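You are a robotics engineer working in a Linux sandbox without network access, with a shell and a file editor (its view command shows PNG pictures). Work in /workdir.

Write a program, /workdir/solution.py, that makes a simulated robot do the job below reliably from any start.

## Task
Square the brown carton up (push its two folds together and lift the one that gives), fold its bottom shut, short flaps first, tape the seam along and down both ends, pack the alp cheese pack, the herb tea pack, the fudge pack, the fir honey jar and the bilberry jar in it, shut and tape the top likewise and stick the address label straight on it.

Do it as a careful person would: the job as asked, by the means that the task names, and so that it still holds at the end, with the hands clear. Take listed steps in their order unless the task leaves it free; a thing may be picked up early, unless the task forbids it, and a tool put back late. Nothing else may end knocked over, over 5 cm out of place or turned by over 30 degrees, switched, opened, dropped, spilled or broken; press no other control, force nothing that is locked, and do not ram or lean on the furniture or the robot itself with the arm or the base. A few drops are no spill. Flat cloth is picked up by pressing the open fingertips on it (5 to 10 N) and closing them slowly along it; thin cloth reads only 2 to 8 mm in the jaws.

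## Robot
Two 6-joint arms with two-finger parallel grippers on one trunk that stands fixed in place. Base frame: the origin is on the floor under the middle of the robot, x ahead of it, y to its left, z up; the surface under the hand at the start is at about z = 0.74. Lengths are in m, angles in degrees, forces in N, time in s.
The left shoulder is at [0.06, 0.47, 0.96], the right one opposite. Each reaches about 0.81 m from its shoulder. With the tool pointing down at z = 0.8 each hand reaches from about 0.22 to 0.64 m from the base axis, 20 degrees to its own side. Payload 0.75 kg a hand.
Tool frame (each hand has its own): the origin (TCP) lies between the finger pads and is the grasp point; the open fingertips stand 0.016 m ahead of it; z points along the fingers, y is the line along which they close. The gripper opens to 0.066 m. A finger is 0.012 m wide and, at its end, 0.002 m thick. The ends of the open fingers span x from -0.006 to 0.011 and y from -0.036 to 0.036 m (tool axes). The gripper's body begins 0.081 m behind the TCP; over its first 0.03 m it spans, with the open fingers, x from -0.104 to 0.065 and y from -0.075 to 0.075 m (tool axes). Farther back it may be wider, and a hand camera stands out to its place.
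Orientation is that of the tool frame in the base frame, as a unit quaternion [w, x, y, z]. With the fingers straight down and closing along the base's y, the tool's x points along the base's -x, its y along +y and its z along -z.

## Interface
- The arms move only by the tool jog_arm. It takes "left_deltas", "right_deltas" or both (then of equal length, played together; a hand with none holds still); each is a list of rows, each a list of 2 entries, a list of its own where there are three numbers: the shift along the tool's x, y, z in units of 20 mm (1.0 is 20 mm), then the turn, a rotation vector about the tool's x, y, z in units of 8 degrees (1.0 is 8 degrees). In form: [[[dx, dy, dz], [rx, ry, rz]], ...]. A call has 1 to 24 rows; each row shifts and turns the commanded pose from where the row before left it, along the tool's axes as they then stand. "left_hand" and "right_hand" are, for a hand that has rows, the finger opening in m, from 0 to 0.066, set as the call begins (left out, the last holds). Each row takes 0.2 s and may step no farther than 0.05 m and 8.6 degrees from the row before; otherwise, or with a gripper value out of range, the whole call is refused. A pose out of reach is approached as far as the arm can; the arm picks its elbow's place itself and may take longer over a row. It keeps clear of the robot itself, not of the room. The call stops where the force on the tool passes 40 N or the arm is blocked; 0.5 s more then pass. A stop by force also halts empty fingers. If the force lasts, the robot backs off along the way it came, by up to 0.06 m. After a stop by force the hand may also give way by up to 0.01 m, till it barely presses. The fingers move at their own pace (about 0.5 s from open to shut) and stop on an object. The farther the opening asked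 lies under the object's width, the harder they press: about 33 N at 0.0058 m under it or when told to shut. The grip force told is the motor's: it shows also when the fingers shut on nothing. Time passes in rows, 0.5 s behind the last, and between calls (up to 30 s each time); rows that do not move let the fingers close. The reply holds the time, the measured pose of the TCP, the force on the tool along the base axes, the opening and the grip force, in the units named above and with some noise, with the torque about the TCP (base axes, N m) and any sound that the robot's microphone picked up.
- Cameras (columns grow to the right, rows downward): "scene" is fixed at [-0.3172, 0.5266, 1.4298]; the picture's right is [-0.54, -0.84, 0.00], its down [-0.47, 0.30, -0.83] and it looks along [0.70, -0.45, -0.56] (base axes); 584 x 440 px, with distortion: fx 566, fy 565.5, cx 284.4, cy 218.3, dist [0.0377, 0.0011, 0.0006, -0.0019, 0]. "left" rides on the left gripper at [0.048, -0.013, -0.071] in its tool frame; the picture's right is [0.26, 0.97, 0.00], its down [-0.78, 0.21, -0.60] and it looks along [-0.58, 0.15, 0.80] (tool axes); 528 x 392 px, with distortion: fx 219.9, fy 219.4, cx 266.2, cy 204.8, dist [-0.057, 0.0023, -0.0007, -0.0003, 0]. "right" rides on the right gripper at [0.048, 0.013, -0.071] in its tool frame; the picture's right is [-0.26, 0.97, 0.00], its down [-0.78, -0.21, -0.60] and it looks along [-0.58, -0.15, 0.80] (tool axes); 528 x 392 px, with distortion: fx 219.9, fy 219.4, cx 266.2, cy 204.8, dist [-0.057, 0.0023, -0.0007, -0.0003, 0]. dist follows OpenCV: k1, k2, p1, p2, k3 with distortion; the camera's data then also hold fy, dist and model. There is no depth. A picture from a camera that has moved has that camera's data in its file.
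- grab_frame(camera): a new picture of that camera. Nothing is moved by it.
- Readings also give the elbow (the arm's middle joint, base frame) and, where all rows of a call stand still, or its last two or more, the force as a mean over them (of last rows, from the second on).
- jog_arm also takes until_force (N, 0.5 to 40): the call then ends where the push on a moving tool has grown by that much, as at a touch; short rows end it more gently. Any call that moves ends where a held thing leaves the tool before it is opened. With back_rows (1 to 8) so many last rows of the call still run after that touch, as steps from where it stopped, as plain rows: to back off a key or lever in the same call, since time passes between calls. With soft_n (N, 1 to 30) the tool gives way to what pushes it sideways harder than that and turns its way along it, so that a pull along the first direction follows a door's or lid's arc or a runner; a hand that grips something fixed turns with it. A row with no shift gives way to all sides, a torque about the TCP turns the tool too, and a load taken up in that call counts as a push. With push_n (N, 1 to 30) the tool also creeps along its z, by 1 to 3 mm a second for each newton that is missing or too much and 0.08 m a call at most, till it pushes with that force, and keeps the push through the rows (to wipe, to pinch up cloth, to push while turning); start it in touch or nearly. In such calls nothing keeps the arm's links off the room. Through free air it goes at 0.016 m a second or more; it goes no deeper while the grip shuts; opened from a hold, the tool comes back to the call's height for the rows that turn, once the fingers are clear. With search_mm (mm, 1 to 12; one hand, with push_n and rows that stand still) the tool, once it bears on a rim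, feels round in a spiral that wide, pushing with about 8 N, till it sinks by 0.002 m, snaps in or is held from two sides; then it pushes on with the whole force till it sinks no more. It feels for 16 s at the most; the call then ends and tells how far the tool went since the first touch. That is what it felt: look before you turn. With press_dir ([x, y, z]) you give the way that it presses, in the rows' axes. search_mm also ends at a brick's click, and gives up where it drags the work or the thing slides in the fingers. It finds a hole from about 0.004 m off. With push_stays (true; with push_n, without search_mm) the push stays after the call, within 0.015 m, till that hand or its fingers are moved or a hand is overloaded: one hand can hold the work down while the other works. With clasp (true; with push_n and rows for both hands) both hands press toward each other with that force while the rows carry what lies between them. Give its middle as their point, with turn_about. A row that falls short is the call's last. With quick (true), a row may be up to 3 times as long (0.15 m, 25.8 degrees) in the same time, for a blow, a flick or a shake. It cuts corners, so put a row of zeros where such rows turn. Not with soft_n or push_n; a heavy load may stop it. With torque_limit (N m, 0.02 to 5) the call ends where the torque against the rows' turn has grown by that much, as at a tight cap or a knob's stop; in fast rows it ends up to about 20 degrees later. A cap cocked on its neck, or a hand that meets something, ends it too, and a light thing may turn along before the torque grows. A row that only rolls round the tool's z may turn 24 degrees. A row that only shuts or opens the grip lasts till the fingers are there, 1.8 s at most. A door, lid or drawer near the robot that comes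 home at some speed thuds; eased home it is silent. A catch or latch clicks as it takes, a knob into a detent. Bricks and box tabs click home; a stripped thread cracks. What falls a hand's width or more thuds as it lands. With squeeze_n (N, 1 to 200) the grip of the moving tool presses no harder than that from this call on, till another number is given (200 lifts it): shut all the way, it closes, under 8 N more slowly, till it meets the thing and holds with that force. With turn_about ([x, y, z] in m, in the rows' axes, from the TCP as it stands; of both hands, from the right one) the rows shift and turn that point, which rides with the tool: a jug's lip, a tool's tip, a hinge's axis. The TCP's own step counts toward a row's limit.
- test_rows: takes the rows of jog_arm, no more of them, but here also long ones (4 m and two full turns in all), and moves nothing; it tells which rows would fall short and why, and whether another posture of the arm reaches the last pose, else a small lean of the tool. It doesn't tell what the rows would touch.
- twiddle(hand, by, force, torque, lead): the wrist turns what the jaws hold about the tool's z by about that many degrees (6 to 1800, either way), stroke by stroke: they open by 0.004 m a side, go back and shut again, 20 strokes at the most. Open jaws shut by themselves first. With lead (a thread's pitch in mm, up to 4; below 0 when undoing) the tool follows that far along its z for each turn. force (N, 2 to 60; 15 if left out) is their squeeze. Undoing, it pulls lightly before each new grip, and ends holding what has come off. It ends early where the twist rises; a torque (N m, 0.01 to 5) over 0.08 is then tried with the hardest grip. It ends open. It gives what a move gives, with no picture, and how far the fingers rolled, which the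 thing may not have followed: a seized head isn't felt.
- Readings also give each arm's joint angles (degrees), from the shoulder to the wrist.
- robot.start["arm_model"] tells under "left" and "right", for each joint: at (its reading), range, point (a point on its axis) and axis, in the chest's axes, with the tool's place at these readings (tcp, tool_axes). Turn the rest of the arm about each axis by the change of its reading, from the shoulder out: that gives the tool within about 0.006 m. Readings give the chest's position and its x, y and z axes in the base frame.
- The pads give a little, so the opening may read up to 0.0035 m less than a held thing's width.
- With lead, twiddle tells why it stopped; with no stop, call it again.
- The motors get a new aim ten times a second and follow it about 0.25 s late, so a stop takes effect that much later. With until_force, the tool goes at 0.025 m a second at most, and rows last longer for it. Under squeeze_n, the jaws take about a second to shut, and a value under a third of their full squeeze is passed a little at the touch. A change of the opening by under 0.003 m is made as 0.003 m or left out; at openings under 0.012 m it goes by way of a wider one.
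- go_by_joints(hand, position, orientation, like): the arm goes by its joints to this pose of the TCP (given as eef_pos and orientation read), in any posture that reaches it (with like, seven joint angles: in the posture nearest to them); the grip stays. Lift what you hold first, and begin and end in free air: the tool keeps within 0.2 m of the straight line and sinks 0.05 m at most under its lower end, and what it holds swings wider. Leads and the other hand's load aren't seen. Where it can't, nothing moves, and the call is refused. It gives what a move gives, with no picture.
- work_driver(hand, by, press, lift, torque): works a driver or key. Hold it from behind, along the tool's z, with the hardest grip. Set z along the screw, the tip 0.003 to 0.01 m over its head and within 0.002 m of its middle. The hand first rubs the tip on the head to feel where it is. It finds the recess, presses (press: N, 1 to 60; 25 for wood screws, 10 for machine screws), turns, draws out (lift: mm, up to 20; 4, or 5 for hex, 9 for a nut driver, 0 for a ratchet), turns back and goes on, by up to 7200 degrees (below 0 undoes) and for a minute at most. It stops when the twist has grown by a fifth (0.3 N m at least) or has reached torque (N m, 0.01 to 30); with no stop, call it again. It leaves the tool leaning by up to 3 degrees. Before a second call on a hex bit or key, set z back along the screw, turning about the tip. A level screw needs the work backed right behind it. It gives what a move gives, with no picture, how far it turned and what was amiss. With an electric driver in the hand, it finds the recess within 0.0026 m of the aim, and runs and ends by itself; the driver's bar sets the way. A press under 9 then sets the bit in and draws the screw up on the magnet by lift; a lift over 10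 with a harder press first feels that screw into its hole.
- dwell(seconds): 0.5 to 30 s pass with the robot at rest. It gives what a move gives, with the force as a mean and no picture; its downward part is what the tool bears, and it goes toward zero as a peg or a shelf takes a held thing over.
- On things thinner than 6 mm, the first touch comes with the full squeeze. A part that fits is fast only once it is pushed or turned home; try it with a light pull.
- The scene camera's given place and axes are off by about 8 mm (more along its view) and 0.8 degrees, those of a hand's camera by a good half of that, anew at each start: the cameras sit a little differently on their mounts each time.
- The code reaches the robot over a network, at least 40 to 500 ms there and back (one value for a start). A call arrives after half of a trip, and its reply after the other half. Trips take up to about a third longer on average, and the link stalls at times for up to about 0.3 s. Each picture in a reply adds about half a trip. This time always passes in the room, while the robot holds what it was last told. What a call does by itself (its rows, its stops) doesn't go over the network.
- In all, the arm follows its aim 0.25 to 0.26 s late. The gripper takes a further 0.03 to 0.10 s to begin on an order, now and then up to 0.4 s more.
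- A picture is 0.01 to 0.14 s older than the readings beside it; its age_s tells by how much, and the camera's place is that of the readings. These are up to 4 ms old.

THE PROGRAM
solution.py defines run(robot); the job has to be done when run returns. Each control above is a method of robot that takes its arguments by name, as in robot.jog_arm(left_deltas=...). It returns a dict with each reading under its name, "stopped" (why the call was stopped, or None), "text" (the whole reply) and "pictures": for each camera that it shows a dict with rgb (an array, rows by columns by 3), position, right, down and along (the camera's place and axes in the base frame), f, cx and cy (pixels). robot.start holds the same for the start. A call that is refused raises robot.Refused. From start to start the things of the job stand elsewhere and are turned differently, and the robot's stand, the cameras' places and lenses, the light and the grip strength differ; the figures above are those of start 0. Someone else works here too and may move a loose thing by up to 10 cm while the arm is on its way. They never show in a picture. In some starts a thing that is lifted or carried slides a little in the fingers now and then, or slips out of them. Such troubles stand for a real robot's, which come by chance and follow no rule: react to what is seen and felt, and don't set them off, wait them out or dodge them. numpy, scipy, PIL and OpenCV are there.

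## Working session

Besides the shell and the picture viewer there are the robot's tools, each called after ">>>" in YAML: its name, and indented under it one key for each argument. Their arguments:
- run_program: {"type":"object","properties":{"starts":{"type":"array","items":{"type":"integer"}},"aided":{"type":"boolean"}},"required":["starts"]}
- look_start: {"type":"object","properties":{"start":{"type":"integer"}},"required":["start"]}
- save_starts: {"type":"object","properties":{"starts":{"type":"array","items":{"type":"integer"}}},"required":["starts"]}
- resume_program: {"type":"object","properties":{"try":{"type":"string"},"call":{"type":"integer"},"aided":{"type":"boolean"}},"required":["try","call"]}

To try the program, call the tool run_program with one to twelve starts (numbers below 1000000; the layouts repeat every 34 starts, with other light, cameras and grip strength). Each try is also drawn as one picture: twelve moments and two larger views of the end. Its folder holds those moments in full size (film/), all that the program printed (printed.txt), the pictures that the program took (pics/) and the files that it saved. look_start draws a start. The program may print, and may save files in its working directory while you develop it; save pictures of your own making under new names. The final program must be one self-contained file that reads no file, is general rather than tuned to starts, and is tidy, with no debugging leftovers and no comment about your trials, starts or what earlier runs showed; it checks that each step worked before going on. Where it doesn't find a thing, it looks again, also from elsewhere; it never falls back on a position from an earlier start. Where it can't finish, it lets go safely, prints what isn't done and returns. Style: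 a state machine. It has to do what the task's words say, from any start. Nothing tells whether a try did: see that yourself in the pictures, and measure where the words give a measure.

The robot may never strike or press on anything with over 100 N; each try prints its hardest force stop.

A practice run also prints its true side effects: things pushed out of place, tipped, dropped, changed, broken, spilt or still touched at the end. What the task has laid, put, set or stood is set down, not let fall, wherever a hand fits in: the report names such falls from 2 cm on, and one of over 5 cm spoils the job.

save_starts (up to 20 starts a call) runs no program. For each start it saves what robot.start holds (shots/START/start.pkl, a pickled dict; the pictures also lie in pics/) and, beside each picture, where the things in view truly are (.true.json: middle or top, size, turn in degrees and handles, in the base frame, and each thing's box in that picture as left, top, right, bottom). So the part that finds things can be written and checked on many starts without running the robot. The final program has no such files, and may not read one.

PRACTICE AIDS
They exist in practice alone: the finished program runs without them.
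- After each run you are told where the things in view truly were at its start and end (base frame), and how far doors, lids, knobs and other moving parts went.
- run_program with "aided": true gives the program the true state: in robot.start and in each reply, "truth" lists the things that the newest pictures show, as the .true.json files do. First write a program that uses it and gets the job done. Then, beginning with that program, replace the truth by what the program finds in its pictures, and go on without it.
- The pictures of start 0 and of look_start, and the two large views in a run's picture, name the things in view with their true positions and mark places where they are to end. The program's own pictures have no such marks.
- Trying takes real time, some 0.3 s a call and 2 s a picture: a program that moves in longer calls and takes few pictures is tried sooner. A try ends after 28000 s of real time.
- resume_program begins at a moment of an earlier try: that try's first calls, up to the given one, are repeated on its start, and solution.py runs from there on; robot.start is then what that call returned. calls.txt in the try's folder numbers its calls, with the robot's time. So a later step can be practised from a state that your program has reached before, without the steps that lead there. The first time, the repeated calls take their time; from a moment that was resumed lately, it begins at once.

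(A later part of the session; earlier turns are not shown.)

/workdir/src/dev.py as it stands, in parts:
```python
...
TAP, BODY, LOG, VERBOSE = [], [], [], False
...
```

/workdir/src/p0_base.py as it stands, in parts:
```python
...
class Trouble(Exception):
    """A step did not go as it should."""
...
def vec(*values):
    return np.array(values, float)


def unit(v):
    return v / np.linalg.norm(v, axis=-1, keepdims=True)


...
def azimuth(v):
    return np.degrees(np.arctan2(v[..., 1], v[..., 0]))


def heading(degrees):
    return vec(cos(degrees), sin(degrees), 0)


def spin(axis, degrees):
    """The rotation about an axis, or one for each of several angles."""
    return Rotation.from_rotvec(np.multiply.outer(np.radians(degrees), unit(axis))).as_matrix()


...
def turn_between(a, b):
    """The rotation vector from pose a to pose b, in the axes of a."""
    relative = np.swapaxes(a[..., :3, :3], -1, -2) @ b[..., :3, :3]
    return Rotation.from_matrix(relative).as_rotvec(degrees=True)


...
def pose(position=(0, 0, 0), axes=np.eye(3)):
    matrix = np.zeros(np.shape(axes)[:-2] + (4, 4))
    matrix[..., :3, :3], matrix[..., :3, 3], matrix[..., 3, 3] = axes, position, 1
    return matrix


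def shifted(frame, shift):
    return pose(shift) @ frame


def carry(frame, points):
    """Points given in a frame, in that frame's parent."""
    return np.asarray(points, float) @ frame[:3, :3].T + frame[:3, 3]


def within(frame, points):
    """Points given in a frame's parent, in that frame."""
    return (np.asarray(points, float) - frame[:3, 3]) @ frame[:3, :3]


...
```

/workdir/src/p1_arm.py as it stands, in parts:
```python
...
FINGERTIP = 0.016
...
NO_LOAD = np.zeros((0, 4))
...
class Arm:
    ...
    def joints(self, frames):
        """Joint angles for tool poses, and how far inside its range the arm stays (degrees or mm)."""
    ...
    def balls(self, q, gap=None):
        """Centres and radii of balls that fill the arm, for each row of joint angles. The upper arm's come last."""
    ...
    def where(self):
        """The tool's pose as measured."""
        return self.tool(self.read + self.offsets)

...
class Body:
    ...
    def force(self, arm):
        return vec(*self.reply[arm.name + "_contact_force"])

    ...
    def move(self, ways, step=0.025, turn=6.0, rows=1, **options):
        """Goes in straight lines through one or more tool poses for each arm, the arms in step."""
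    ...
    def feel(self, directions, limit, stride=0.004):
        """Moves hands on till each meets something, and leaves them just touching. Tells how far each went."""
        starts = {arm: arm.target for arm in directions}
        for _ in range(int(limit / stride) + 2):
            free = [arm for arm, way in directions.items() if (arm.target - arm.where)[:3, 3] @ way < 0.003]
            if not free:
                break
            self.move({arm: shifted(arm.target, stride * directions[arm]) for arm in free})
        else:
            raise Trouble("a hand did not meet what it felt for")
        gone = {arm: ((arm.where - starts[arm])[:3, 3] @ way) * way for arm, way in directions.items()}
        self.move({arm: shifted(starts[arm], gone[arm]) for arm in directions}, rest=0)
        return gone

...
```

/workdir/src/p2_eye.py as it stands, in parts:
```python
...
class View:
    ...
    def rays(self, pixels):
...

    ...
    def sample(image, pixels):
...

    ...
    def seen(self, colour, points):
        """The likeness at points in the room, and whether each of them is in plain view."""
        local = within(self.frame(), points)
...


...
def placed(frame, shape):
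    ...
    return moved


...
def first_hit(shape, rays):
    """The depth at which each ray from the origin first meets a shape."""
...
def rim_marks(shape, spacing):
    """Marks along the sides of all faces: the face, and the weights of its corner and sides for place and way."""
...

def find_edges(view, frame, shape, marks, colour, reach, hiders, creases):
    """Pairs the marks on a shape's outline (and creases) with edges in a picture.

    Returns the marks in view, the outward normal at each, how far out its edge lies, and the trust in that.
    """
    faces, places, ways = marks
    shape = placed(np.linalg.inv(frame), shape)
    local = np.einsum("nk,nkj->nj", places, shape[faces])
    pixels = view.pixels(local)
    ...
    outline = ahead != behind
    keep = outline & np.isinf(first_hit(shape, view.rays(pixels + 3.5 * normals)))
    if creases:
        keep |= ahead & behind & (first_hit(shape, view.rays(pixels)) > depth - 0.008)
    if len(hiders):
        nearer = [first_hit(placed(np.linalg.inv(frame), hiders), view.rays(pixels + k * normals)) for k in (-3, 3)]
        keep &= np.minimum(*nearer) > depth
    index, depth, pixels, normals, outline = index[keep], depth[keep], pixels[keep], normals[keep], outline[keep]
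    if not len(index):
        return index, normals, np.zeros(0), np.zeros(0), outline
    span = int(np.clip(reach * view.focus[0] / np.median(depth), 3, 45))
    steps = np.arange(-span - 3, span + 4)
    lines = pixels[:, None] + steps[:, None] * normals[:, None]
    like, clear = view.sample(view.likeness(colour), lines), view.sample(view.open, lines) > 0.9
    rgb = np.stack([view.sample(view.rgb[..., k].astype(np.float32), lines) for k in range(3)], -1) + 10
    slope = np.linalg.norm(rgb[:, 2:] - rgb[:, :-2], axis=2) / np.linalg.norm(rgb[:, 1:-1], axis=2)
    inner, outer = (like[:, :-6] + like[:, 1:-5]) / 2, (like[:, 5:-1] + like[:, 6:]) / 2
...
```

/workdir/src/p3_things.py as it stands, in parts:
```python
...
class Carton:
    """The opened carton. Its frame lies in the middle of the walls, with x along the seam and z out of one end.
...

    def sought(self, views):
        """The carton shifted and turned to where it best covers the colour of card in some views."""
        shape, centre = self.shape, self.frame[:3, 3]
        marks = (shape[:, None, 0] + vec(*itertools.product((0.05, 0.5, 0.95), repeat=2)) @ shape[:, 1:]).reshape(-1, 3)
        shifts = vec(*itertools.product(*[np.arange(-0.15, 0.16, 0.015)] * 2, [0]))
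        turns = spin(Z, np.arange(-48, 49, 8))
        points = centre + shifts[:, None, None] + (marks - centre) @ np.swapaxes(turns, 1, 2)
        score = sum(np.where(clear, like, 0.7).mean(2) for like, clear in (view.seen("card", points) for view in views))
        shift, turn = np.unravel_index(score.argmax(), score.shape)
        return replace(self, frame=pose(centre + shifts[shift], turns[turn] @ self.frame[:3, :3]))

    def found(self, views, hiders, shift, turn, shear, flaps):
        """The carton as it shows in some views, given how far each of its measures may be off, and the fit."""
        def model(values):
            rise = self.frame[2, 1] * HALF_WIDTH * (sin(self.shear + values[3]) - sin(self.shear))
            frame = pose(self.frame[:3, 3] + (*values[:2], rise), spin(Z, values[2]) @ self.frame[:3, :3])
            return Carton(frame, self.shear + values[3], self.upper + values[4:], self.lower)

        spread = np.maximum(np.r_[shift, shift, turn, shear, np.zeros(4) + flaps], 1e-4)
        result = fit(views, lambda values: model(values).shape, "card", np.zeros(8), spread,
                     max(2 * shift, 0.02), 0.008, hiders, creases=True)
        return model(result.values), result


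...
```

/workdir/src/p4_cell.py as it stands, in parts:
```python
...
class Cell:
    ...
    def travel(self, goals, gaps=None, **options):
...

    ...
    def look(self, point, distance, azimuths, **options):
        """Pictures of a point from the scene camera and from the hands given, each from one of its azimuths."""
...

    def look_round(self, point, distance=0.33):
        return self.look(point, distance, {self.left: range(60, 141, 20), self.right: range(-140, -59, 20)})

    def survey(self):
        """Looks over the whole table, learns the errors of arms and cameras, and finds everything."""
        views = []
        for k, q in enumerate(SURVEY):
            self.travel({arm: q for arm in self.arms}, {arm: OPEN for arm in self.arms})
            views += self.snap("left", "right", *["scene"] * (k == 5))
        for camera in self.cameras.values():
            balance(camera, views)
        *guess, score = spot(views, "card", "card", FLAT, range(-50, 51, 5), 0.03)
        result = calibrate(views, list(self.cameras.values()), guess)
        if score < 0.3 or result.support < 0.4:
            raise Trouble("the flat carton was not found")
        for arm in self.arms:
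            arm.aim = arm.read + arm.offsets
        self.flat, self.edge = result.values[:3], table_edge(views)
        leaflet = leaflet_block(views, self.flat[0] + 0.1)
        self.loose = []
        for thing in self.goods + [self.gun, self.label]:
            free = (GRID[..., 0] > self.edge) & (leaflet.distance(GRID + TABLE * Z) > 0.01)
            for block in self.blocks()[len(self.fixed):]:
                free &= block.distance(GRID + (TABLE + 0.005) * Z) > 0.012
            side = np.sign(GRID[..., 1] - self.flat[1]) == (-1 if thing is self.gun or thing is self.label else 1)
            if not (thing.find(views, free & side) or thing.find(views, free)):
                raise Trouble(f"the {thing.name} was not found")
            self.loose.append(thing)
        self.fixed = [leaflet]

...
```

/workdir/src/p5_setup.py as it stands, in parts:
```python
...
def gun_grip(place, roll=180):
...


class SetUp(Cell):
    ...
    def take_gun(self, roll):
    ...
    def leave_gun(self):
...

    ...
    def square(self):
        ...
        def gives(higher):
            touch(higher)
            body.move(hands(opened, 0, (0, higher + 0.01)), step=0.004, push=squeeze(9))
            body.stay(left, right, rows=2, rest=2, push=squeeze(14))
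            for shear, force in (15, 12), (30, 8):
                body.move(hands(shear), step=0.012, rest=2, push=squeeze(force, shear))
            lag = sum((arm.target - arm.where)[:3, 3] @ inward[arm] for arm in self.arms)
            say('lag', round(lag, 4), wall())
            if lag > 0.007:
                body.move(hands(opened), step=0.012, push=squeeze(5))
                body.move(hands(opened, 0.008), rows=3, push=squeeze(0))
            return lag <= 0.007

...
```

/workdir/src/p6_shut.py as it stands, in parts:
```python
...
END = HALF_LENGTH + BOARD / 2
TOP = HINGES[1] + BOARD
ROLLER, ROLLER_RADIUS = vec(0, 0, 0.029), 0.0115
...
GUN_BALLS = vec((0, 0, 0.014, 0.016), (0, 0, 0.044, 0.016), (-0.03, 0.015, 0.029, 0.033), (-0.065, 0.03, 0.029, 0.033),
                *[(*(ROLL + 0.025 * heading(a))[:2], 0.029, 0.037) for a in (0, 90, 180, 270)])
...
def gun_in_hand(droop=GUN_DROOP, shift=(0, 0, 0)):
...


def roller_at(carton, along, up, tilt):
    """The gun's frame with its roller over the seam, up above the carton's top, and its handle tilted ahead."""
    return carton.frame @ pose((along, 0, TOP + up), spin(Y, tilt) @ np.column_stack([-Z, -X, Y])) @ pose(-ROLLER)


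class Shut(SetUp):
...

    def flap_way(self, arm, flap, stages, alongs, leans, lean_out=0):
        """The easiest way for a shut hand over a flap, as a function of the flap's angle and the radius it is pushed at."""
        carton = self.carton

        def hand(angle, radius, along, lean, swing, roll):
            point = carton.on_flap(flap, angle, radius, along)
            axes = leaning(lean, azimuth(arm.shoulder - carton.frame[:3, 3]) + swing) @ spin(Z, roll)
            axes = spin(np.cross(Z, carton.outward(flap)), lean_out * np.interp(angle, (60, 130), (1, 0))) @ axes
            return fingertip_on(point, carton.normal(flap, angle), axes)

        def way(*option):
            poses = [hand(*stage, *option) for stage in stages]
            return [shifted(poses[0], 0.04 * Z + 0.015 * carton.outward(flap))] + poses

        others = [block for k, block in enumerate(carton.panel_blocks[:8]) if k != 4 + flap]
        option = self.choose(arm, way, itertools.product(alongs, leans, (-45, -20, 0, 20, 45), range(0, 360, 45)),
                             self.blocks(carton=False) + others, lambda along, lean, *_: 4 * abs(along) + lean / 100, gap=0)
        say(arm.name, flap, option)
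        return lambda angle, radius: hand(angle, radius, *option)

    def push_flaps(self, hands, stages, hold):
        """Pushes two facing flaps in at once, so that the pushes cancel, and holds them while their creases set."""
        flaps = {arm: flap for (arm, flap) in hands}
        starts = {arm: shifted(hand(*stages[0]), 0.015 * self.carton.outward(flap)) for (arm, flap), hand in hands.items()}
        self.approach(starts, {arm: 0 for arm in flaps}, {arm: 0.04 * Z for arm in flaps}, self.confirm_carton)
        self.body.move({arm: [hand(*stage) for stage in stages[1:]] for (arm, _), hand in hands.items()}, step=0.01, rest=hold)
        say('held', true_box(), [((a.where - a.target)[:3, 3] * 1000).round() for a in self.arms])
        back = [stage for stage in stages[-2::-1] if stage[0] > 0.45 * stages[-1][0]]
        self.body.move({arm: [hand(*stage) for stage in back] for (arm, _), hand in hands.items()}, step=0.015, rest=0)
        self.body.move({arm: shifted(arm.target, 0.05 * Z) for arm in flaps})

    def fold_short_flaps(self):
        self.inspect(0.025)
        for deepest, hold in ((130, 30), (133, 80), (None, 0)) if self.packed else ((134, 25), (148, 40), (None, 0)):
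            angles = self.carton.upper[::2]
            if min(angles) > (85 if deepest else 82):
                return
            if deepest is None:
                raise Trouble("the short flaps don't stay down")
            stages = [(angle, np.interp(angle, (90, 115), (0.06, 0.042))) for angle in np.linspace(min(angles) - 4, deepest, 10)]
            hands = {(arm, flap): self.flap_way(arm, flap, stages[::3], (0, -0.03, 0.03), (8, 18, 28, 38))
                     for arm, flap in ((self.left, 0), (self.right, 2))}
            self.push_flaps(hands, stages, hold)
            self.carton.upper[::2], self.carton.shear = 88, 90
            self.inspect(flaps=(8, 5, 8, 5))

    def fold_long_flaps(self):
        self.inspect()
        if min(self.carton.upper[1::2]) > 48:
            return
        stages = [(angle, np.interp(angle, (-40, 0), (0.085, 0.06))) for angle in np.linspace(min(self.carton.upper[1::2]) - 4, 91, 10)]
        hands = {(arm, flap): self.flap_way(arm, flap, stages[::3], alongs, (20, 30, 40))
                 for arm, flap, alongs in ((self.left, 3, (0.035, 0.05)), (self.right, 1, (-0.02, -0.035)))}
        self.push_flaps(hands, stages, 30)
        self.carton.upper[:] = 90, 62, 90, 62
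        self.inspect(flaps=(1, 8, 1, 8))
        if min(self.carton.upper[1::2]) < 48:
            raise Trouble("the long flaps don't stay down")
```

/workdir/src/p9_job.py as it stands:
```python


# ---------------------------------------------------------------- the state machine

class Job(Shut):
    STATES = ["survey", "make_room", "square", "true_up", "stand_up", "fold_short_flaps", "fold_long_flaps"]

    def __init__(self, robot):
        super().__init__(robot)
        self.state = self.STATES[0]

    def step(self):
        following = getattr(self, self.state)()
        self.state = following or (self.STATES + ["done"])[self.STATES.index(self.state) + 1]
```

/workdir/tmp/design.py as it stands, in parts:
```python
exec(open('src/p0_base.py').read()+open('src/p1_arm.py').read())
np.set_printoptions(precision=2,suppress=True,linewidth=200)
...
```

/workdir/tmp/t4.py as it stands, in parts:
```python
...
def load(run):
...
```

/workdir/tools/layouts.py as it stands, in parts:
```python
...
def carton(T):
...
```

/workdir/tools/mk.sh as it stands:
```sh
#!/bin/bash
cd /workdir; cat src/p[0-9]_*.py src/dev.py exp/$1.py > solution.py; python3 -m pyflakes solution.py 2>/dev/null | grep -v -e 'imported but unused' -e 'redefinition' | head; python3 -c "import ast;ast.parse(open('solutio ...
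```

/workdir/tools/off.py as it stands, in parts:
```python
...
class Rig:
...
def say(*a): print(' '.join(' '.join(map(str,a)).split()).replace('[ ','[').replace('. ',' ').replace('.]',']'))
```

View /workdir/tmp/m.png

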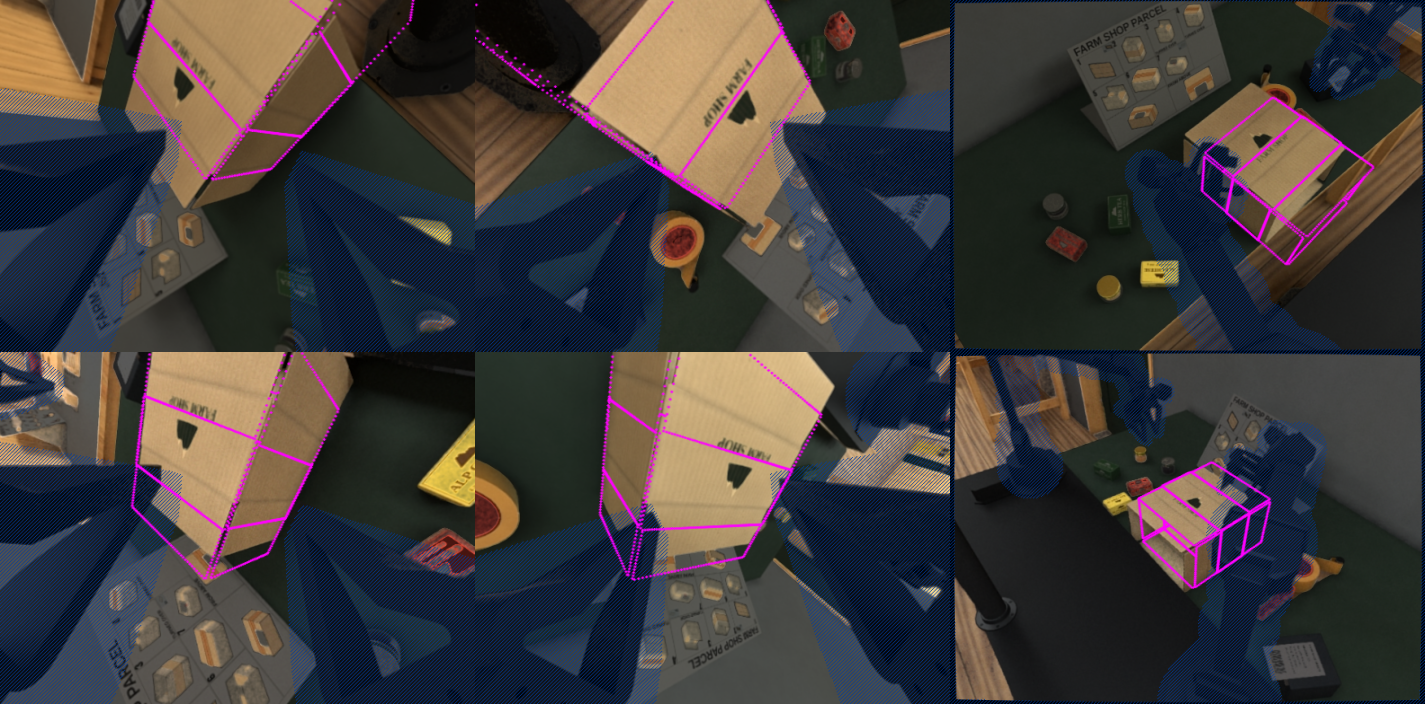

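```bash
cd /workdir; cat >> tools/off.py <<'E'
def rig(run):
    r=Rig(run); ex=pickle.load(open(r.dir+'/extra.pkl','rb'))
    for a,o in zip(r.arms,ex['offsets']): a.offsets=o
    for c,(k,t) in zip(r.cams,ex['cams']): c.correction,c.table_colour=k,t
    r.fits=ex['fits']; r.upto=lambda n,k=3:[r.view(i) for i in [i for i,e in enumerate(r.shots) if e['n']<=n][-k:]]; return r
E
cat > tools/ed.py <<'E'
def rep(f,a,b):
    f='/workdir/src/'+f; s=open(f).read(); assert s.count(a)==1,(f,s.count(a),a[:60]); open(f,'w').write(s.replace(a,b))
def between(f,a,z,b):
    f='/workdir/src/'+f; s=open(f).read(); assert s.count(a)==1,(f,s.count(a),a[:60]); i=s.index(a); j=s.index(z,i+1) if z else len(s); open(f,'w').write(s[:i]+b+s[j:])
E
cat > tmp/e.py <<'E'
exec(open('/workdir/tools/ed.py').read())
between('p2_eye.py','def find_edges(','    if not len(index):','''def edges_in_sight(view, frame, shape, marks, hiders=(), creases=False):
    """The marks on a shape's outline (and creases): their numbers, their places before the camera, their
    outward normals in the picture, and which of them are on the outline."""
    faces, places, ways = marks
    shape = placed(np.linalg.inv(frame), shape)
    local = np.einsum("nk,nkj->nj", places, shape[faces])
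    pixels = view.pixels(local)
    way = view.pixels(local + 0.001 * unit(np.einsum("nk,nkj->nj", ways, shape[faces]))) - pixels
    index = np.flatnonzero((local[:, 2] > 0.04)
                           & (np.linalg.norm(way, axis=1) > 0.0003 * view.focus[0] / np.abs(local[:, 2])))
    depth, pixels, normals = local[index, 2], pixels[index], unit(way[index])[:, ::-1] * (1, -1)
    ahead, behind = (np.isfinite(first_hit(shape, view.rays(pixels + k * normals))) for k in (0.7, -0.7))
    normals[ahead] *= -1
    outline = ahead != behind
    keep = outline & np.isinf(first_hit(shape, view.rays(pixels + 3.5 * normals)))
    if creases:
        keep |= ahead & behind & (first_hit(shape, view.rays(pixels)) > depth - 0.008)
    if len(hiders):
        nearer = [first_hit(placed(np.linalg.inv(frame), hiders), view.rays(pixels + k * normals)) for k in (-3, 3)]
        keep &= np.minimum(*nearer) > depth
    return index[keep], local[index[keep]], normals[keep], outline[keep]


def outline_score(views, colour, shape, shifts):
    """For each of several shifts of a shape, how well the colour lies inside its outline and not outside."""
    score = 0
    for view in views:
        frame = view.frame()
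        _, local, normals, _ = edges_in_sight(view, frame, shape, rim_marks(shape, 0.025))
        points, outward = carry(frame, local) + shifts[:, None], normals @ frame[:3, :2].T
        (inner, inner_clear), (outer, outer_clear) = (view.seen(colour, points + k * outward) for k in (-0.012, 0.012))
        score = score + ((1.3 * inner - outer - 0.3) * inner_clear * outer_clear).sum(1)
    return score


def find_edges(view, frame, shape, marks, colour, reach, hiders, creases):
    """Pairs the marks in view with edges in a picture.

    Returns their numbers, their normals, how far out each one's edge lies, the trust in that, and which are outline.
    """
    index, local, normals, outline = edges_in_sight(view, frame, shape, marks, hiders, creases)
    keep = view.sample(view.open, view.pixels(local)) > 0.9
    index, depth, pixels, normals, outline = (a[keep] for a in (index, local[:, 2], view.pixels(local), normals, outline))
''')
between('p3_things.py','    def sought(','    def found(','''    def sought(self, views):
        """The carton shifted and turned to where its outline best shows in some views."""
        patch = vec(*itertools.product(*[np.arange(-2, 3) * 0.016] * 2, [0]))
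        best, most = self, -np.inf
        for x, y, turn in itertools.product((-0.08, 0, 0.08), (-0.08, 0, 0.08), range(-40, 41, 8)):
            frame = pose(self.frame[:3, 3] + (x, y, 0), spin(Z, turn) @ self.frame[:3, :3])
            scores = outline_score(views, "card", replace(self, frame=frame).shape, patch)
            if scores.max() > most:
                best, most = replace(self, frame=shifted(frame, patch[scores.argmax()])), scores.max()
        return best

''')
between('p1_arm.py','        starts = {arm: arm.target for arm in directions}','            if not free:','''        def resistance(arm):
            return (1500 * (arm.target - arm.where)[:3, 3] - self.force(arm)) @ directions[arm]

        starts = {arm: arm.target for arm in directions}
        idle = {arm: np.clip(resistance(arm), 0, 7) for arm in directions}
        for _ in range(int(limit / stride) + 3):
            free = [arm for arm in directions if resistance(arm) < idle[arm] + 12]
''')
rep('p5_setup.py','''            if lag > 0.007:
''','''            if lag < -0.014:
                raise Trouble("a finger slipped off its fold")
            if lag > 0.007:
''')
between('p6_shut.py','    def flap_way(','        carton = self.carton','''    def flap_way(self, arm, flap, stages, alongs, leans, other):
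        """The easiest way for a shut hand over a flap, as a function of the flap's angle and the radius it is pushed at."""
''')
rep('p6_shut.py','''            axes = spin(np.cross(Z, carton.outward(flap)), lean_out * np.interp(angle, (60, 130), (1, 0))) @ axes
''','')
rep('p6_shut.py','''lambda along, lean, *_: 4 * abs(along) + lean / 100, gap=0)''','''lambda along, lean, *_: 4 * abs(along) + lean / 100,
                             gap=0, other=other)''')
between('p6_shut.py','    def push_flaps(','        starts =','''    def push_flaps(self, flaps, stages, alongs, leans, hold):
        """Pushes two facing flaps in at once, so that the pushes cancel, and holds them while their creases set."""
        hands, other = {}, None
        for arm, flap in flaps.items():
            hands[arm, flap] = self.flap_way(arm, flap, stages[::3], alongs[arm], leans[arm], other)
            other = arm.balls(arm.joints(hands[arm, flap](*stages[-1]))[0], 0)
''')
between('p6_shut.py','            hands = {(arm, flap): self.flap_way(arm, flap, stages[::3], (0,','            self.carton.upper[::2], self','''            self.push_flaps({self.right: 2, self.left: 0}, stages, dict.fromkeys(self.arms, (0, -0.03, 0.03)),
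                            dict.fromkeys(self.arms, (8, 18, 28, 38)), hold)
''')
between('p6_shut.py','        hands = {(arm, flap): self.flap_way(arm, flap, stages[::3], alongs, (20','        self.carton.upper[:] = 90','''        self.push_flaps({self.right: 1, self.left: 3}, stages, {self.left: (0.035, 0.05), self.right: (-0.02, -0.035)},
                        {self.left: (20, 30, 40), self.right: (30, 40)}, 30)
''')
rep('p6_shut.py','if self.packed else ((134, 25), (148, 40), (None, 0))','if self.packed else ((146, 30), (150, 70), (None, 0))')
E
python tmp/e.py
cat > tmp/a.py <<'E'
exec(open('/workdir/tools/off.py').read())
rng=np.random.default_rng(0)
for run,n,tr in ('056_start19',120,(0.467,0.031)),('056_start4',86,(0.348,-0.035)),('056_start4',119,None),('056_start4',149,None):
    r=rig(run); f=[f for f in r.fits if f['n']==n][0]; V=r.upto(n)
    for k in range(4):
        F=f['frame'].copy()
        if tr: F[:2,3]=tr
        G=pose(F[:3,3]+(*rng.uniform(-.08,.08,2)*(k>0),0),spin(Z,rng.uniform(-25,25)*(k>0))@F[:3,:3]); t=time.time()
        c=Carton(G,f['shear'],f['upper'],f['lower']).sought(V); c2,res=c.found(V,(),0.015,6,8,1)
        say(run,n,(c.frame-F)[:2,3],(c2.frame-F)[:2,3],turn_between(F,c2.frame).round(),round(res.support,2),round(time.time()-t,1))
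E
python tmp/a.py
```

```text
056_start19 120 [0 0] [-0.002 0.002] [0 0 0] 0.75 0.5
056_start19 120 [0.003 0.002] [-0.001 0.001] [0 0 0] 0.75 0.5
056_start19 120 [0.001 0.005] [-0.002 0.002] [0 0 0] 0.74 0.5
056_start19 120 [0.006 0.003] [-0.002 0.002] [0 0 0] 0.75 0.6
056_start4 86 [0 0] [-0.002 0.002] [0 -0 0] 0.8 0.6
056_start4 86 [0.012 -0.006] [-0.001 0.002] [0 0 0] 0.79 0.5
056_start4 86 [-0 0.004] [-0.002 0.002] [0 -0 0] 0.8 0.5
056_start4 86 [0.004 -0.005] [-0.001 0.002] [0 0 0] 0.79 0.5
056_start4 119 [0 0] [-0 0] [0 0 0] 0.71 0.6
056_start4 119 [-0.003 -0.002] [-0.001 0 ] [0 0 0] 0.72 0.6
056_start4 119 [-0.002 -0.002] [-0.002 0.001] [0 0 0] 0.72 0.6
056_start4 119 [0.003 0.004] [-0 0] [0 0 0] 0.69 0.6
056_start4 149 [0 0] [0 0] [0 0 0] 0.74 0.6
056_start4 149 [-0.007 -0.005] [-0 -0] [0 0 0] 0.74 0.5
056_start4 149 [-0.001 0.006] [0 0] [0 0 -0] 0.74 0.6
056_start4 149 [-0.002 0.004] [0 0] [0 0 0] 0.74 0.6
```

```bash
cd /workdir; ls -t exp | head -20 | tr '\n' ' '; echo; grep -l snap exp/*.py | tr '\n' ' '; for f in e18 e19 e20; do echo "## $f"; cat exp/$f.py; done; grep -n "def gun_pose" -A22 src/xlib.py
```

```text
r.py q1.py j.py d1.py s1.py e25.py e24.py e23.py e22.py e21.py e20.py e19.py e18.py e17.py e16.py e15.py tapelib.py e14.py e13.py e11b.py 
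## e18
def run(robot):
    b=Bot(robot,DQ1).resume('031_start1',176); k=T(b); t=k.t; k.rel=(A(0.140,0.033,0.147),k.rel[1]); k.st('start')
    for z,g,f in((-0.03,52,6),(-0.01,52,6),(-0.045,52,6),(-0.045,52,9),(-0.01,52,9),(-0.01,70,6),(-0.045,70,6)):
        b.go('right',*k.at(0.136,z,g),step=0.004,rows=3,hold=1,F={'right':-t*f}); k.st((z,g,f))
    b.go('right',*k.at(0.15,-0.04,60),step=0.005,hold=1,F={'right':(0,0,0)})
    b.go('right',*k.at(0.15,0.04,50),hold=1); k.st('up')
    for g in(0,-20,-35):
        b.go('right',*k.at(0.0,0.04,g),hold=1,F={'right':(0,0,0)}); k.st('up')
        b.go('right',*k.at(0.0,0.0125,g),step=0.005,hold=1,F={'right':-5*Z}); k.st(('down',g))
        b.go('right',*k.at(0.07,0.0125,g),step=0.006,hold=1); k.st(('along',g))
        b.go('right',*k.at(0.06,0.04,g),hold=1,F={'right':(0,0,0)})
    b.pic('scene')
    b.path({'right':[k.at(-0.1,0.08,0),(A(0.43,-0.36,1.05),Rz(-112)@DOWN@Rz(180)),(A(0.35,-0.4,1.0),Rz(-60)@DOWN@Rz(180)),(A(0.3,-0.36,0.9),DOWN@Rz(180))]}); b.grip('right',0.066); k.st('dropped')
    b.jgo({'right':ik('right',A(0.3,-0.4,1.05),DOWN)[0]})
    b.jgo({'right':ik('right',*look_pose('right',(0.53,-0.27,1.0),(0.47,-0.14,0.86),Z),b.qt['right'])[0]}); b.pic('right')
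    b.save()
## e19
def run(robot):
    b=Bot(robot,DQ1); b.n=209
    b.by('left',(0,0.02,0.08),step=0.015)
    b.jgo({'right':ik('right',A(0.3,-0.4,1.05),DOWN)[0],'left':ik('left',A(0.3,0.6,1.0),DOWN)[0]})
    b.jgo({'right':ik('right',*look_pose('right',(0.53,-0.29,1.03),(0.47,-0.14,0.83),Z),b.qt['right'])[0]}); b.pic('right','scene')
    b.save()
## e20
def main(robot):
    b=Bot(robot,DQ1).resume('034_start1',214); b.pic('scene','right'); c,B=box_true(b); box_show(b)
    UP={'left':1,'right':1}; FL={'left':0,'right':0}; AL={'left':52,'right':45}
    hand=lambda h,c,B,p,back=0: vhand(h,c,B,p,UP[h],back,AL[h])
    b.jgo({'right':ik('right',A(0.4,-0.42,1.1),DOWN)[0]})
    pre={h:ik(h,hand(h,c,B,-35,0.06)[0]+0.06*Z,hand(h,c,B,-35)[1],flip=FL[h])[0] for h in SIDE}
    b.jgo({'left':np.r_[30,-5,100,pre['left'][3:]],'right':np.r_[0,0,80,pre['right'][3:]]},left_hand=0.05,right_hand=0.05)
    b.jgo(pre); b.both(*[hand(h,c,B,-35,0.02) for h in SIDE],hold=1); b.pic('scene','left','right'); box_show(b)
    def F(B,f): d=B@unit((0,0.1235,0.0885)); return {'left':-f*d,'right':f*d}
    b.both(*[hand(h,c,B,-35) for h in SIDE],rows=8,hold=2,F=F(B,7)); b.show('clasp'); box_show(b)
    P=turn_path(c,B,1,A(0.37,-0.03,0.97),90,A(0.37,-0.02,0.806),90)
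    for a,e in((1,2),(2,6),(6,16),(16,26),(26,36),(36,41),(41,42)):
        b.path({h:[hand(h,*p) for p in P[a:e]] for h in SIDE},step=0.015,F=F(P[e-1][1],7),hold=1); b.pic('scene'); c,B=box_true(b); print(e,(c-P[e-1][0]).round(3),np.degrees(Rot.from_matrix(B@P[e-1][1].T).as_rotvec()).round(),b.force('left').round(),b.force('right').round())
    c,B,p=P[-1]; c=c-0.007*Z
    b.both(*[hand(h,c,B,p) for h in SIDE],rows=4,hold=2); b.both(*[hand(h,c,B,p,0.01) for h in SIDE],rows=6,F=F(B,0)); b.both(*[hand(h,c,B,p,0.06) for h in SIDE]); b.pic('scene','left','right'); box_show(b)
211:def gun_pose(t,g):
212-    """gun axes for travel along t, tilted by g toward t"""
213-    up=np.cos(np.radians(g))*Z+np.sin(np.radians(g))*t; y=-(np.cos(np.radians(g))*t-np.sin(np.radians(g))*Z)
214-    return np.column_stack([-up,y,np.cross(-up,y)])
215-
216-def vhand(h,c,B,pitch,up,back=0.0,al=35.6,w=0.066,wc=0.02):
217-    """hand with a box corner in its open jaws; up: +1 camera toward the box's top"""
218-    s=-SIDE[h]; ca,sa=np.cos(np.radians(al)),np.sin(np.radians(al)); d=s*A(0,ca,sa); e=s*A(0,sa,-ca)
219-    p=A(wc,0,0)+s*A(0,0.1235,0.0885)-d*(ca*sa*w-back)+e*w*(ca*ca-sa*sa)/2
220-    R=frame_x(-d,up*X); R=rot(np.cross(d,X),pitch)@R
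221-    return tip(c+B@p,B@R)
222-def solve(h,poses,flip):
223-    q=ik(h,*poses[0],flip=flip)[0]; Q=[]; M=[]
224-    for p,R in poses:
225-        q,m=ik(h,p,R,q); Q.append(q); M.append(min(m,abs(q[4])-5))
226-    return np.array(Q),min(M)
227-def turn_path(c0,B0,sgn,mid,az_mid,c1,az1,pitch=35):
228-    d0=B0@unit((0,0.1235,0.0885)); az0=np.degrees(np.arctan2(d0[1],d0[0])); out=[]
229-    for k in np.linspace(0,1,6): out.append((c0+(mid-c0)*A(k*k,k*k,k),Rz((az_mid-az0)*k*k)@B0,-pitch*(1-0.5*k)))
230-    Bm=out[-1][1]; d=Rz(az_mid)@X
231-    for t in np.arange(6,181,6): out.append((mid,rot(d,sgn*t)@Bm,-0.5*pitch*np.cos(np.radians(t))))
232-    Be=out[-1][1]
233-    for k in np.linspace(0,1,7)[1:]: j=1-(1-k)**2; out.append((mid+(c1-mid)*A(j,j,k),Rz((az1-az_mid)*j)@Be,pitch*(0.5+0.5*k)))
```

```bash
cd /workdir; for f in e14 e15 e16 e17 e21; do echo "## $f"; cat exp/$f.py; done; sed -n 196,210p src/xlib.py; sed -n 234,241p src/xlib.py; grep -n "def frame_x" -A3 src/xlib.py;  grep -n "def box_true" -A10 src/xlib.py
```

```text
## e14
def run(robot):
    b=Bot(robot,DQ1).resume('026_start1',128); b.gsign=-1
    b.go('left',b.aim('left')[0]+A(0.022,-0.008,0.004),F={'left':(0,0,-10)},rows=4,hold=2); b.show()
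    b.pic('scene','left','right'); c,B=box_true(b); box_show(b); t=unit(B[:,1]*A(1,1,0)); c=A(c[0],c[1],0.941); l=np.cross(Z,t)
    g,R=b.aim('right')
    b.path({'right':[(g+d,R) for d in(A(0.003,0,0.03),A(0.02,0,0.09),A(0.04,0,0.15),A(0.04,0,0.27))]},step=0.015,hold=2); gun_show(b)
    b.stay(hold=15); gun_show(b); rel=gun_rel(b)
    cor=np.zeros(3)
    def at(s,z,g): return tool_for(rel,c+s*t+z*Z+cor,gun_pose(t,g))
    def where(): d=gun_true(b)[0]-c; return A(d@t,d@l,d[2])
    def st(tag):
        g=gun_true(b); r=gun_rel(b); cc,BB=box_true(b); d=g[0]-cc
        print(tag,'n',b.n,'s,lat,z',A(d@BB[:,1],d@BB[:,2],g[0][2]-0.941).round(3),'axis',(BB.T@g[1][:,2]).round(2),'rel',r[0].round(3),'F',(b.force('right')@np.column_stack([t,l,Z])).round(0),b.force('left').round(0),'box',cc.round(3),b.now('back bottom flap'),b.now('front bottom flap'),b.r['stopped'] or '')
    b.at['right']=rel[0]
    b.path({'right':[(A(0.42,-0.33,1.05),Rz(-60)@R),(A(0.43,-0.33,1.05),Rz(-118)@R),tool_for(rel,(0.49,-0.24,0.89),gun_pose(t,0))]},hold=2,free=True); b.pic('right','scene'); rel=gun_rel(b); st('ready')
    for k in range(2):
        b.go('right',*at(-0.15,-0.045,0),hold=2,step=0.015); st('near'); e=A(-0.15,0,-0.045)-where(); cor+=e[1]*l+e[2]*Z+e[0]*t
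    b.pic('scene')
    b.go('right',*at(-0.136,-0.045,0),hold=5,rows=5,F={'right':3*t}); st('wall')
    b.go('right',*at(-0.136,-0.005,0),hold=1,step=0.005); st('up'); b.pic('scene','left')
    for a,g in((30,3),(60,6),(90,10)):
        n=-np.cos(np.radians(a))*t+np.sin(np.radians(a))*Z
        b.go('right',*at(-0.1235-0.0125*np.cos(np.radians(a)),0.004+0.0125*np.sin(np.radians(a)),g),rows=3,F={'right':-n*(3+a/45)}); st(a)
    for s,g in((-0.08,15),(-0.03,15),(0.01,15)):
        b.go('right',*at(s,0.0125,g),step=0.006,hold=1); st(s); cor-=0.7*where()[1]*l
    b.pic('scene','left','right')
    b.save()
## e15
def run(robot):
    b=Bot(robot,DQ1).resume('028_start1',154); k=T(b); t=k.t; k.st('start')
    b.by('left',0.015*Z,rows=5,F={'left':(0,0,0)},hold=3); k.st('left off')
    b.go('left',*look_pose('left',(0.2,0.17,1.0),(0.27,-0.04,0.92),-Z),hold=1); b.pic('left'); k.st('left away')
    for s,g in((0.06,25),(0.12,38)):
        b.go('right',*k.at(s,0.0125,g),step=0.006,hold=1,F={'right':-3*Z}); k.st(s)
    b.pic('left')
    for a,g in((60,44),(30,50),(0,55)):
        n=np.cos(np.radians(a))*t+np.sin(np.radians(a))*Z
        b.go('right',*k.at(0.1235+0.0125*np.cos(np.radians(a)),0.004+0.0125*np.sin(np.radians(a)),g),rows=3,hold=1,F={'right':-n*(0.5+a/45)}); k.st(a)
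    b.pic('left')
    b.go('right',*k.at(0.136,-0.03,55),step=0.005,hold=1); k.st('down'); b.pic('left','scene')
    b.save()
## e16
def run(robot):
    b=Bot(robot,DQ1).resume('029_start1',159); k=T(b); t=k.t; k.st('start')
    R=lean(42,80,0); p=k.c-0.0*t-0.066*k.l
    q=ik('left',*tip(p+0.05*Z-0.03*k.l,R),b.qt['left'])[0]; print(q,b.qt['left'])
    b.jgo({'left':ik('left',*tip(p+0.08*Z-0.1*k.l,R),q)[0]},left_hand=0); b.go('left',*tip(p+0.01*Z,R),hold=1)
    b.go('left',*tip(p+0.002*Z,R),rows=5,hold=2,F={'left':(0,0,-12)}); k.st('held'); b.show(); b.pic('scene')
    for s,g in((0.06,25),(0.12,38)):
        b.go('right',*k.at(s,0.0125,g),step=0.006,hold=1,F={'right':-3*Z}); k.st(s)
    for a,g in((60,44),(30,50),(0,55)):
        n=np.cos(np.radians(a))*t+np.sin(np.radians(a))*Z
        b.go('right',*k.at(0.1235+0.0125*np.cos(np.radians(a)),0.004+0.0125*np.sin(np.radians(a)),g),rows=3,hold=1,F={'right':-n*3}); k.st(a)
    for z,f in((-0.01,3),(-0.02,4),(-0.03,5),(-0.04,5),(-0.05,5),(-0.06,5),(-0.075,5)):
        b.go('right',*k.at(0.136,z,55),step=0.005,hold=1,F={'right':-t*f}); k.st(z)
    b.pic('left','scene')
    for s in(0.145,0.16,0.175):
        b.go('right',*k.at(s,-0.07,55),step=0.005,hold=1,F={'right':(0,0,0)}); k.st(s)
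    b.go('right',*k.at(0.17,0.04,50),hold=1); k.st('up');b.go('right',*k.at(-0.05,0.08,20),hold=1); k.st('up'); b.pic('scene')
    b.save()
## e17
def run(robot):
    b=Bot(robot,DQ1).resume('030_start1',167); k=T(b); t=k.t; k.rel=(A(0.142,0.033,0.145),k.rel[1]); k.st('start')
    for s,z,g,f in((0.128,0.0125,42,0),(0.136,0.010,45,0),(0.14,0.003,48,0),(0.138,-0.005,50,1),(0.136,-0.012,52,2),(0.136,-0.02,52,3),(0.136,-0.03,52,3),(0.136,-0.04,52,3),(0.136,-0.05,52,3),(0.136,-0.06,52,3),(0.136,-0.075,52,3)):
        b.go('right',*k.at(s,z,g),step=0.004,hold=1,F={'right':-t*f-(3*Z if z>0 else 0)}); k.st((s,z))
    for s in(0.14,0.16):
        b.go('right',*k.at(s,-0.07,52),step=0.005,hold=1,F={'right':(0,0,0)}); k.st(s)
    b.go('right',*k.at(0.16,0.04,50),hold=1); k.st('up');b.go('right',*k.at(-0.05,0.08,20),hold=1); k.st('up')
    b.by('left',(0,0.02,0.06),F={'left':(0,0,0)})
    b.jgo({'left':ik('left',*look_pose('left',(0.17,0.1,1.0),(0.25,-0.04,0.9),-Z),b.qt['left'])[0]}); b.pic('scene','left')
    b.save()
## e21
def main(robot):
    b=Bot(robot,DQ1).resume('037_start1',224); b.pic('scene','right','left'); c,B=box_true(b)
    AL={'left':52,'right':45}
    hand=lambda h,c,B,p,back=0: vhand(h,c,B,p,1,back,AL[h])
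    def F(B,f): d=B@unit((0,0.1235,0.0885)); return {'left':-f*d,'right':f*d}
    b.stay(hold=3,left_hand=0.066,right_hand=0.066)
    b.both(*[hand(h,c,B,-35) for h in SIDE],rows=10,hold=2,F=F(B,13))
    P=turn_path(c,B,1,A(0.37,-0.03,0.97),90,A(0.37,-0.02,0.804),90)
    for a,e in((1,6),(6,21),(21,36),(36,42)):
        b.path({h:[hand(h,*p) for p in P[a:e]] for h in SIDE},step=0.015,F=F(P[a][1],13),hold=1); b.pic('scene'); c,B=box_true(b); print(e,(c-P[e-1][0]).round(3),np.degrees(Rot.from_matrix(B@P[e-1][1].T).as_rotvec()).round(),b.force('left').round(),b.force('right').round(),[b.r[h+'_finger_force'] for h in SIDE])
    b.lax=1; c,B,p=P[-1]; c=c-0.007*Z
    b.both(*[hand(h,c,B,p) for h in SIDE],rows=4,hold=2); b.both(*[hand(h,c,B,p,0.005) for h in SIDE],rows=6,F=F(B,0)); b.both(*[hand(h,c,B,p,0.06) for h in SIDE]); b.pic('scene','left','right'); box_show(b)
    c,B=box_true(b); b.lax=0
    b.path({h:[(b.aim(h)[0]+0.12*Z+0.03*Y*-SIDE[h],b.aim(h)[1])] for h in SIDE})
    def pinch(c,B,up=0): return c+B@A(0.11+up,0.12175,0),frame(-Z,B[:,1])
    q=ik('left',*pinch(c,B,0.08),flip=0)[0]; b.jgo({'left':q,'right':ik('right',A(0.3,-0.3,1.05),DOWN)[0]},left_hand=0.04)
    b.go('left',*pinch(c,B),hold=1,step=0.015); b.grip('left',0)
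    az=np.degrees(np.arctan2(B[1,1],B[0,1])); c1=A(0.375,-0.03,c[2])
    b.path({'left':[pinch(c+(c1-c)*k,Rz((140-az)*k)@B,0.002) for k in np.linspace(0.1,1,10)]},hold=2); b.grip('left',0.04); b.by('left',0.08*Z); b.pic('scene','left','right'); box_show(b)
    c,B=box_true(b); u,v=B[:,1],B[:,2]; print(v)
    sd={'left':-1,'right':1}; Rt={'left':frame(-Z-0.5*u,-v),'right':frame(-Z,v)}
    def f(th,up=0,r=0.06): return [tip(flap_tip(c,B,1,sd[h]*Z,th,r,0.0,-0.016)+up*Z,Rt[h]) for h in SIDE]
    b.jgo({h:ik(h,*p,flip=0)[0] for h,p in zip(SIDE,f(10,0.08))},left_hand=0,right_hand=0); b.both(*f(10),hold=1)
    for top in(-40,-80):
        b.path({h:[f(t)[i] for t in (-10,-40,top)] for i,h in enumerate(SIDE)},step=0.015,hold=15); b.pic('scene'); box_show(b); print(b.force('left').round(),b.force('right').round())
        b.path({h:[f(t)[i] for t in (-40,-10,10)] for i,h in enumerate(SIDE)},step=0.015,hold=2); b.pic('scene'); box_show(b)
    b.both(*f(10,0.08)); b.pic('scene','left','right')
    P={'':(0,0,-.08675),'back wall':(0,0,.08675),'left wall':(0,.12175,0),'right wall':(0,-.12175,0)}
    V={'back bottom flap':(-.056,0,.08675),'front bottom flap':(-.056,0,-.08675),'back top flap':(.056,0,.08675),'front top flap':(.056,0,-.08675),
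       'left bottom flap':(-.052,.12175,0),'right bottom flap':(-.052,-.12175,0),'left top flap':(.052,.12175,0),'right top flap':(.052,-.12175,0),'back wall':(0,-.12,.085),'left wall':(0,.12,.085)}
    a=[(P[k],T[k]['centre']) for k in P if k in T]+[(V[k],T[k]['pivot']) for k in V if k in T]
    m=np.array([x[0] for x in a]); w=np.array([x[1] for x in a])
    R=Rot.align_vectors(w-w.mean(0),m-m.mean(0))[0].as_matrix()
    return w.mean(0)-R@m.mean(0),R
def box_show(b):
    c,R=box_true(b); print('    box',c.round(3),'w',R[:,0].round(2),'u',R[:,1].round(2),' '.join(f"{t['name'][13:].replace(' flap','').replace(' bottom','B').replace(' top','T').replace(' wall','W')}={t['now']:.0f}" for t in sorted(b.last_truth(),key=lambda t:t['name']) if 'now' in t and abs(t['now'])>0.9))
def flap_tip(c,B,end,side,th,r,off=0.0,gap=0.002):
    """fingertip place on a flap. end: -1 bottom, +1 top; side: outward unit vector in box axes"""
    side=A(*side); long_=abs(side[2])>0.5; up=end*X
    H=up*(0.056 if long_ else 0.052)+side*(0.08675 if long_ else 0.12175); t=np.radians(th)
    d=-np.sin(t)*side+np.cos(t)*up; n=np.cos(t)*side+np.sin(t)*up
    return c+B@(H+r*d+(gap+0.007*abs(np.cos(t)))*n+off*(Y if long_ else Z))
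    return out

BOT=[]
def run(robot):
    try: main(robot)
    except Exception as e:
        import traceback; print('EXC',repr(e)[:200],[f.lineno for f in traceback.extract_tb(e.__traceback__)])
    BOT[0].save()
10:def frame_x(z,x):
11-    z=unit(z); x=np.asarray(x,float); x=unit(x-z*(x@z)); return np.column_stack([x,np.cross(z,x),z])
12-def quatR(q): return Rot.from_quat([q[1],q[2],q[3],q[0]]).as_matrix()
13-def Rquat(R): q=Rot.from_matrix(R).as_quat(); return [float(q[3]),float(q[0]),float(q[1]),float(q[2])]
193:def box_true(b):
194-    """centre and axes (w: bottom to top, u: to the left wall, v: front to back wall)"""
195-    T={t['name'][13:]:t for t in b.last_truth() if t['name'].startswith('brown carton')}
196-    P={'':(0,0,-.08675),'back wall':(0,0,.08675),'left wall':(0,.12175,0),'right wall':(0,-.12175,0)}
197-    V={'back bottom flap':(-.056,0,.08675),'front bottom flap':(-.056,0,-.08675),'back top flap':(.056,0,.08675),'front top flap':(.056,0,-.08675),
198-       'left bottom flap':(-.052,.12175,0),'right bottom flap':(-.052,-.12175,0),'left top flap':(.052,.12175,0),'right top flap':(.052,-.12175,0),'back wall':(0,-.12,.085),'left wall':(0,.12,.085)}
199-    a=[(P[k],T[k]['centre']) for k in P if k in T]+[(V[k],T[k]['pivot']) for k in V if k in T]
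200-    m=np.array([x[0] for x in a]); w=np.array([x[1] for x in a])
201-    R=Rot.align_vectors(w-w.mean(0),m-m.mean(0))[0].as_matrix()
202-    return w.mean(0)-R@m.mean(0),R
203-def box_show(b):
```

```bash
cd /workdir; cat > tmp/e.py <<'E'
exec(open('/workdir/tools/ed.py').read())
between('p4_cell.py','    def look_round(','    def survey(','''    def look_round(self, point, distance=0.33):
        sides = {self.left: range(60, 141, 20), self.right: range(-140, -59, 20)}
        return self.look(point, distance, {arm: sides[arm] for arm in self.arms if not len(arm.load)})

''')
open('/workdir/src/p6_shut.py','a').write('''
    def hold_gun(self, held):
        """Notes how the tape gun sits in the right hand, or that it has left it."""
        right, self.held = self.right, held
        right.load = NO_LOAD if held is None else np.c_[carry(held, GUN_BALLS[:, :3]), GUN_BALLS[:, 3]]
        right.push_point = FINGERTIP * Z if held is None else carry(held, ROLLER)

    def fetch_gun(self):
        self.take_gun(180)
        self.loose.remove(self.gun)
        self.hold_gun(gun_in_hand())
        self.body.move({self.right: gun_arc(self.gun.place)[1:]}, step=0.015, rest=5)

    def return_gun(self):
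        right, arc = self.right, gun_arc(self.gun_home)
        self.travel({right: arc[-1]}, max_tilt=75)
        self.body.move({right: arc[-2::-1]}, step=0.01, rest=3)
        self.hold_gun(None)
        self.gun.place = self.gun_home
        self.loose.append(self.gun)
        self.leave_gun()

    def roller(self, along, up, tilt):
        return roller_at(self.carton, along, up, tilt) @ np.linalg.inv(self.held)

    def sight_gun(self):
        """Sees the tape gun and the carton together, so that the roller comes down right on the seam."""
        point = carry(self.carton.frame, (-0.13, 0, 0.1))
        views = self.look(point, 0.3, {self.left: (50, 70, 90)}, elevations=(25, 35, 45))
        say('gun', true_gun(self))

    def tape(self):
        """Holds the long flaps down and draws the tape up the far end, along the seam and down the near end."""
        body, left, right = self.body, self.left, self.right
        if self.held is None:
            self.fetch_gun()
        self.travel({right: self.roller(-END - 0.05, -0.02, 0)}, max_tilt=75)
        self.sight_gun()
''')
rep('p6_shut.py','def roller_at(','''def gun_arc(place):
    """The hand's way up from the lying tape gun, round its nose while that still rests on the table."""
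    return [shifted(gun_grip(place), ahead * heading(place[2]) + up * Z)
            for ahead, up in ((0, 0), (0.003, 0.03), (0.02, 0.09), (0.05, 0.15), (0.05, 0.25))]


def roller_at(''')
rep('p9_job.py','"fold_long_flaps"]','"fold_long_flaps", "tape"]')
open('/workdir/src/dev.py','a').write('''def true_gun(job):
    return [t for t in TAP[0].fresh or [] if 'gun' in t['name']]
''')
E
python tmp/e.py; grep -n "def gun_true" -A12 src/xlib.py; bash tools/mk.sh j; python -c "import solution"
```

```text
176:def gun_true(b,h='right'):
177-    t=[t for t in b.last_truth() if t['name']=='red tape gun']
178-    if not t: return None
179-    t=t[0]; c=A(*t['centre']); v=c-A(*t['handles'][0]); y=b.pose(h)[1][:,1]*b.gsign
180-    R=Rot.align_vectors([unit(v),y],[unit((0.094,0.0163,0)),Y],weights=[10,1])[0].as_matrix()
181-    return c-R@A(-0.141,0.051,0),R
182-def gun_rel(b,h='right'):
183-    g=gun_true(b,h)
184-    if g is None: return None
185-    p,R=b.pose(h); return R.T@(g[0]-p),R.T@g[1]
186-def gun_show(b,h='right'):
187-    g=gun_true(b,h)
188-    if g: r=gun_rel(b,h); print('    roller',g[0].round(3),'nose',g[1][:,0].round(2),'axis',g[1][:,2].round(2),'in tool',r[0].round(3),'beta',np.degrees(np.arctan2(r[1][2,0],-r[1][0,0]*b.gsign)).round(0))
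```

```bash
cd /workdir; python - <<'E'
s=open('src/dev.py').read()
i=s.index('def true_gun(')
s=s[:i]+'''def true_carton(job):
    T={t['name'][13:]:t for t in TAP[0].fresh or [] if t['name'].startswith('brown carton')}
    V={'back bottom flap':(-.056,0,.08675),'front bottom flap':(-.056,0,-.08675),'back top flap':(.056,0,.08675),'front top flap':(.056,0,-.08675),
       'left bottom flap':(-.052,.12175,0),'right bottom flap':(-.052,-.12175,0),'left top flap':(.052,.12175,0),'right top flap':(.052,-.12175,0)}
    P={'':(0,0,-.08675),'back wall':(0,0,.08675),'left wall':(0,.12175,0),'right wall':(0,-.12175,0)}
    a=[(V[k],T[k]['pivot']) for k in V if k in T]+[(P[k],T[k]['centre']) for k in P if k in T]
    if len(a)<3: return None
    m=np.array([x[0] for x in a]); w=np.array([x[1] for x in a]); R=Rotation.align_vectors(w-w.mean(0),m-m.mean(0))[0].as_matrix(); c=w.mean(0)-R@m.mean(0)
    x=R[:,1]*np.sign(R[:,1]@job.carton.frame[:3,0]); z=R[:,0]*np.sign(R[:,0]@job.carton.frame[:3,2])
    return pose(c,np.column_stack([x,np.cross(z,x),z]))
def true_gun_frame(job):
    t=[t for t in TAP[0].fresh or [] if t['name']=='red tape gun']
    if not t: return None
    t=t[0]; c=vec(*t['centre']); v=c-vec(*t['handles'][0]); y=-job.right.where[:3,1]
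    R=Rotation.align_vectors([unit(v),y],[unit(vec(0.094,0.0163,0)),Y],weights=[10,1])[0].as_matrix()
    return pose(c-R@vec(-0.141,0.051,0.029),R)
def true_gun(job):
    G,C=true_gun_frame(job),true_carton(job)
    if G is None or C is None: return 'unseen'
    b=within(job.carton.frame,carry(job.right.where@job.held,ROLLER))-TOP*Z
    fl=[round(t['now']) for t in TAP[0].fresh if 'flap' in t['name'] and t['name'][13:17] in('back','fron') and ('top' if job.packed else 'bottom') in t['name']]
    return f"true {((within(C,carry(G,ROLLER))-TOP*Z)*1000).round()} own {(b*1000).round()} axis {(C[:3,:3].T@G[:3,2]).round(2)} box {(C[:3,3]*1000).round()} {azimuth(C[:3,0]):.0f} up {C[2,2]:.3f} {fl} F {(job.body.force(job.right)@C[:3,:3]).round()} {(job.body.force(job.left)@C[:3,:3]).round()} {job.body.reply.get('heard') or ''}"
'''
open('src/dev.py','w').write(s)
E
bash tools/mk.sh j; python -c "import solution"; cat > tools/short.txt <<'E'
E
```

```text
(no output)
```

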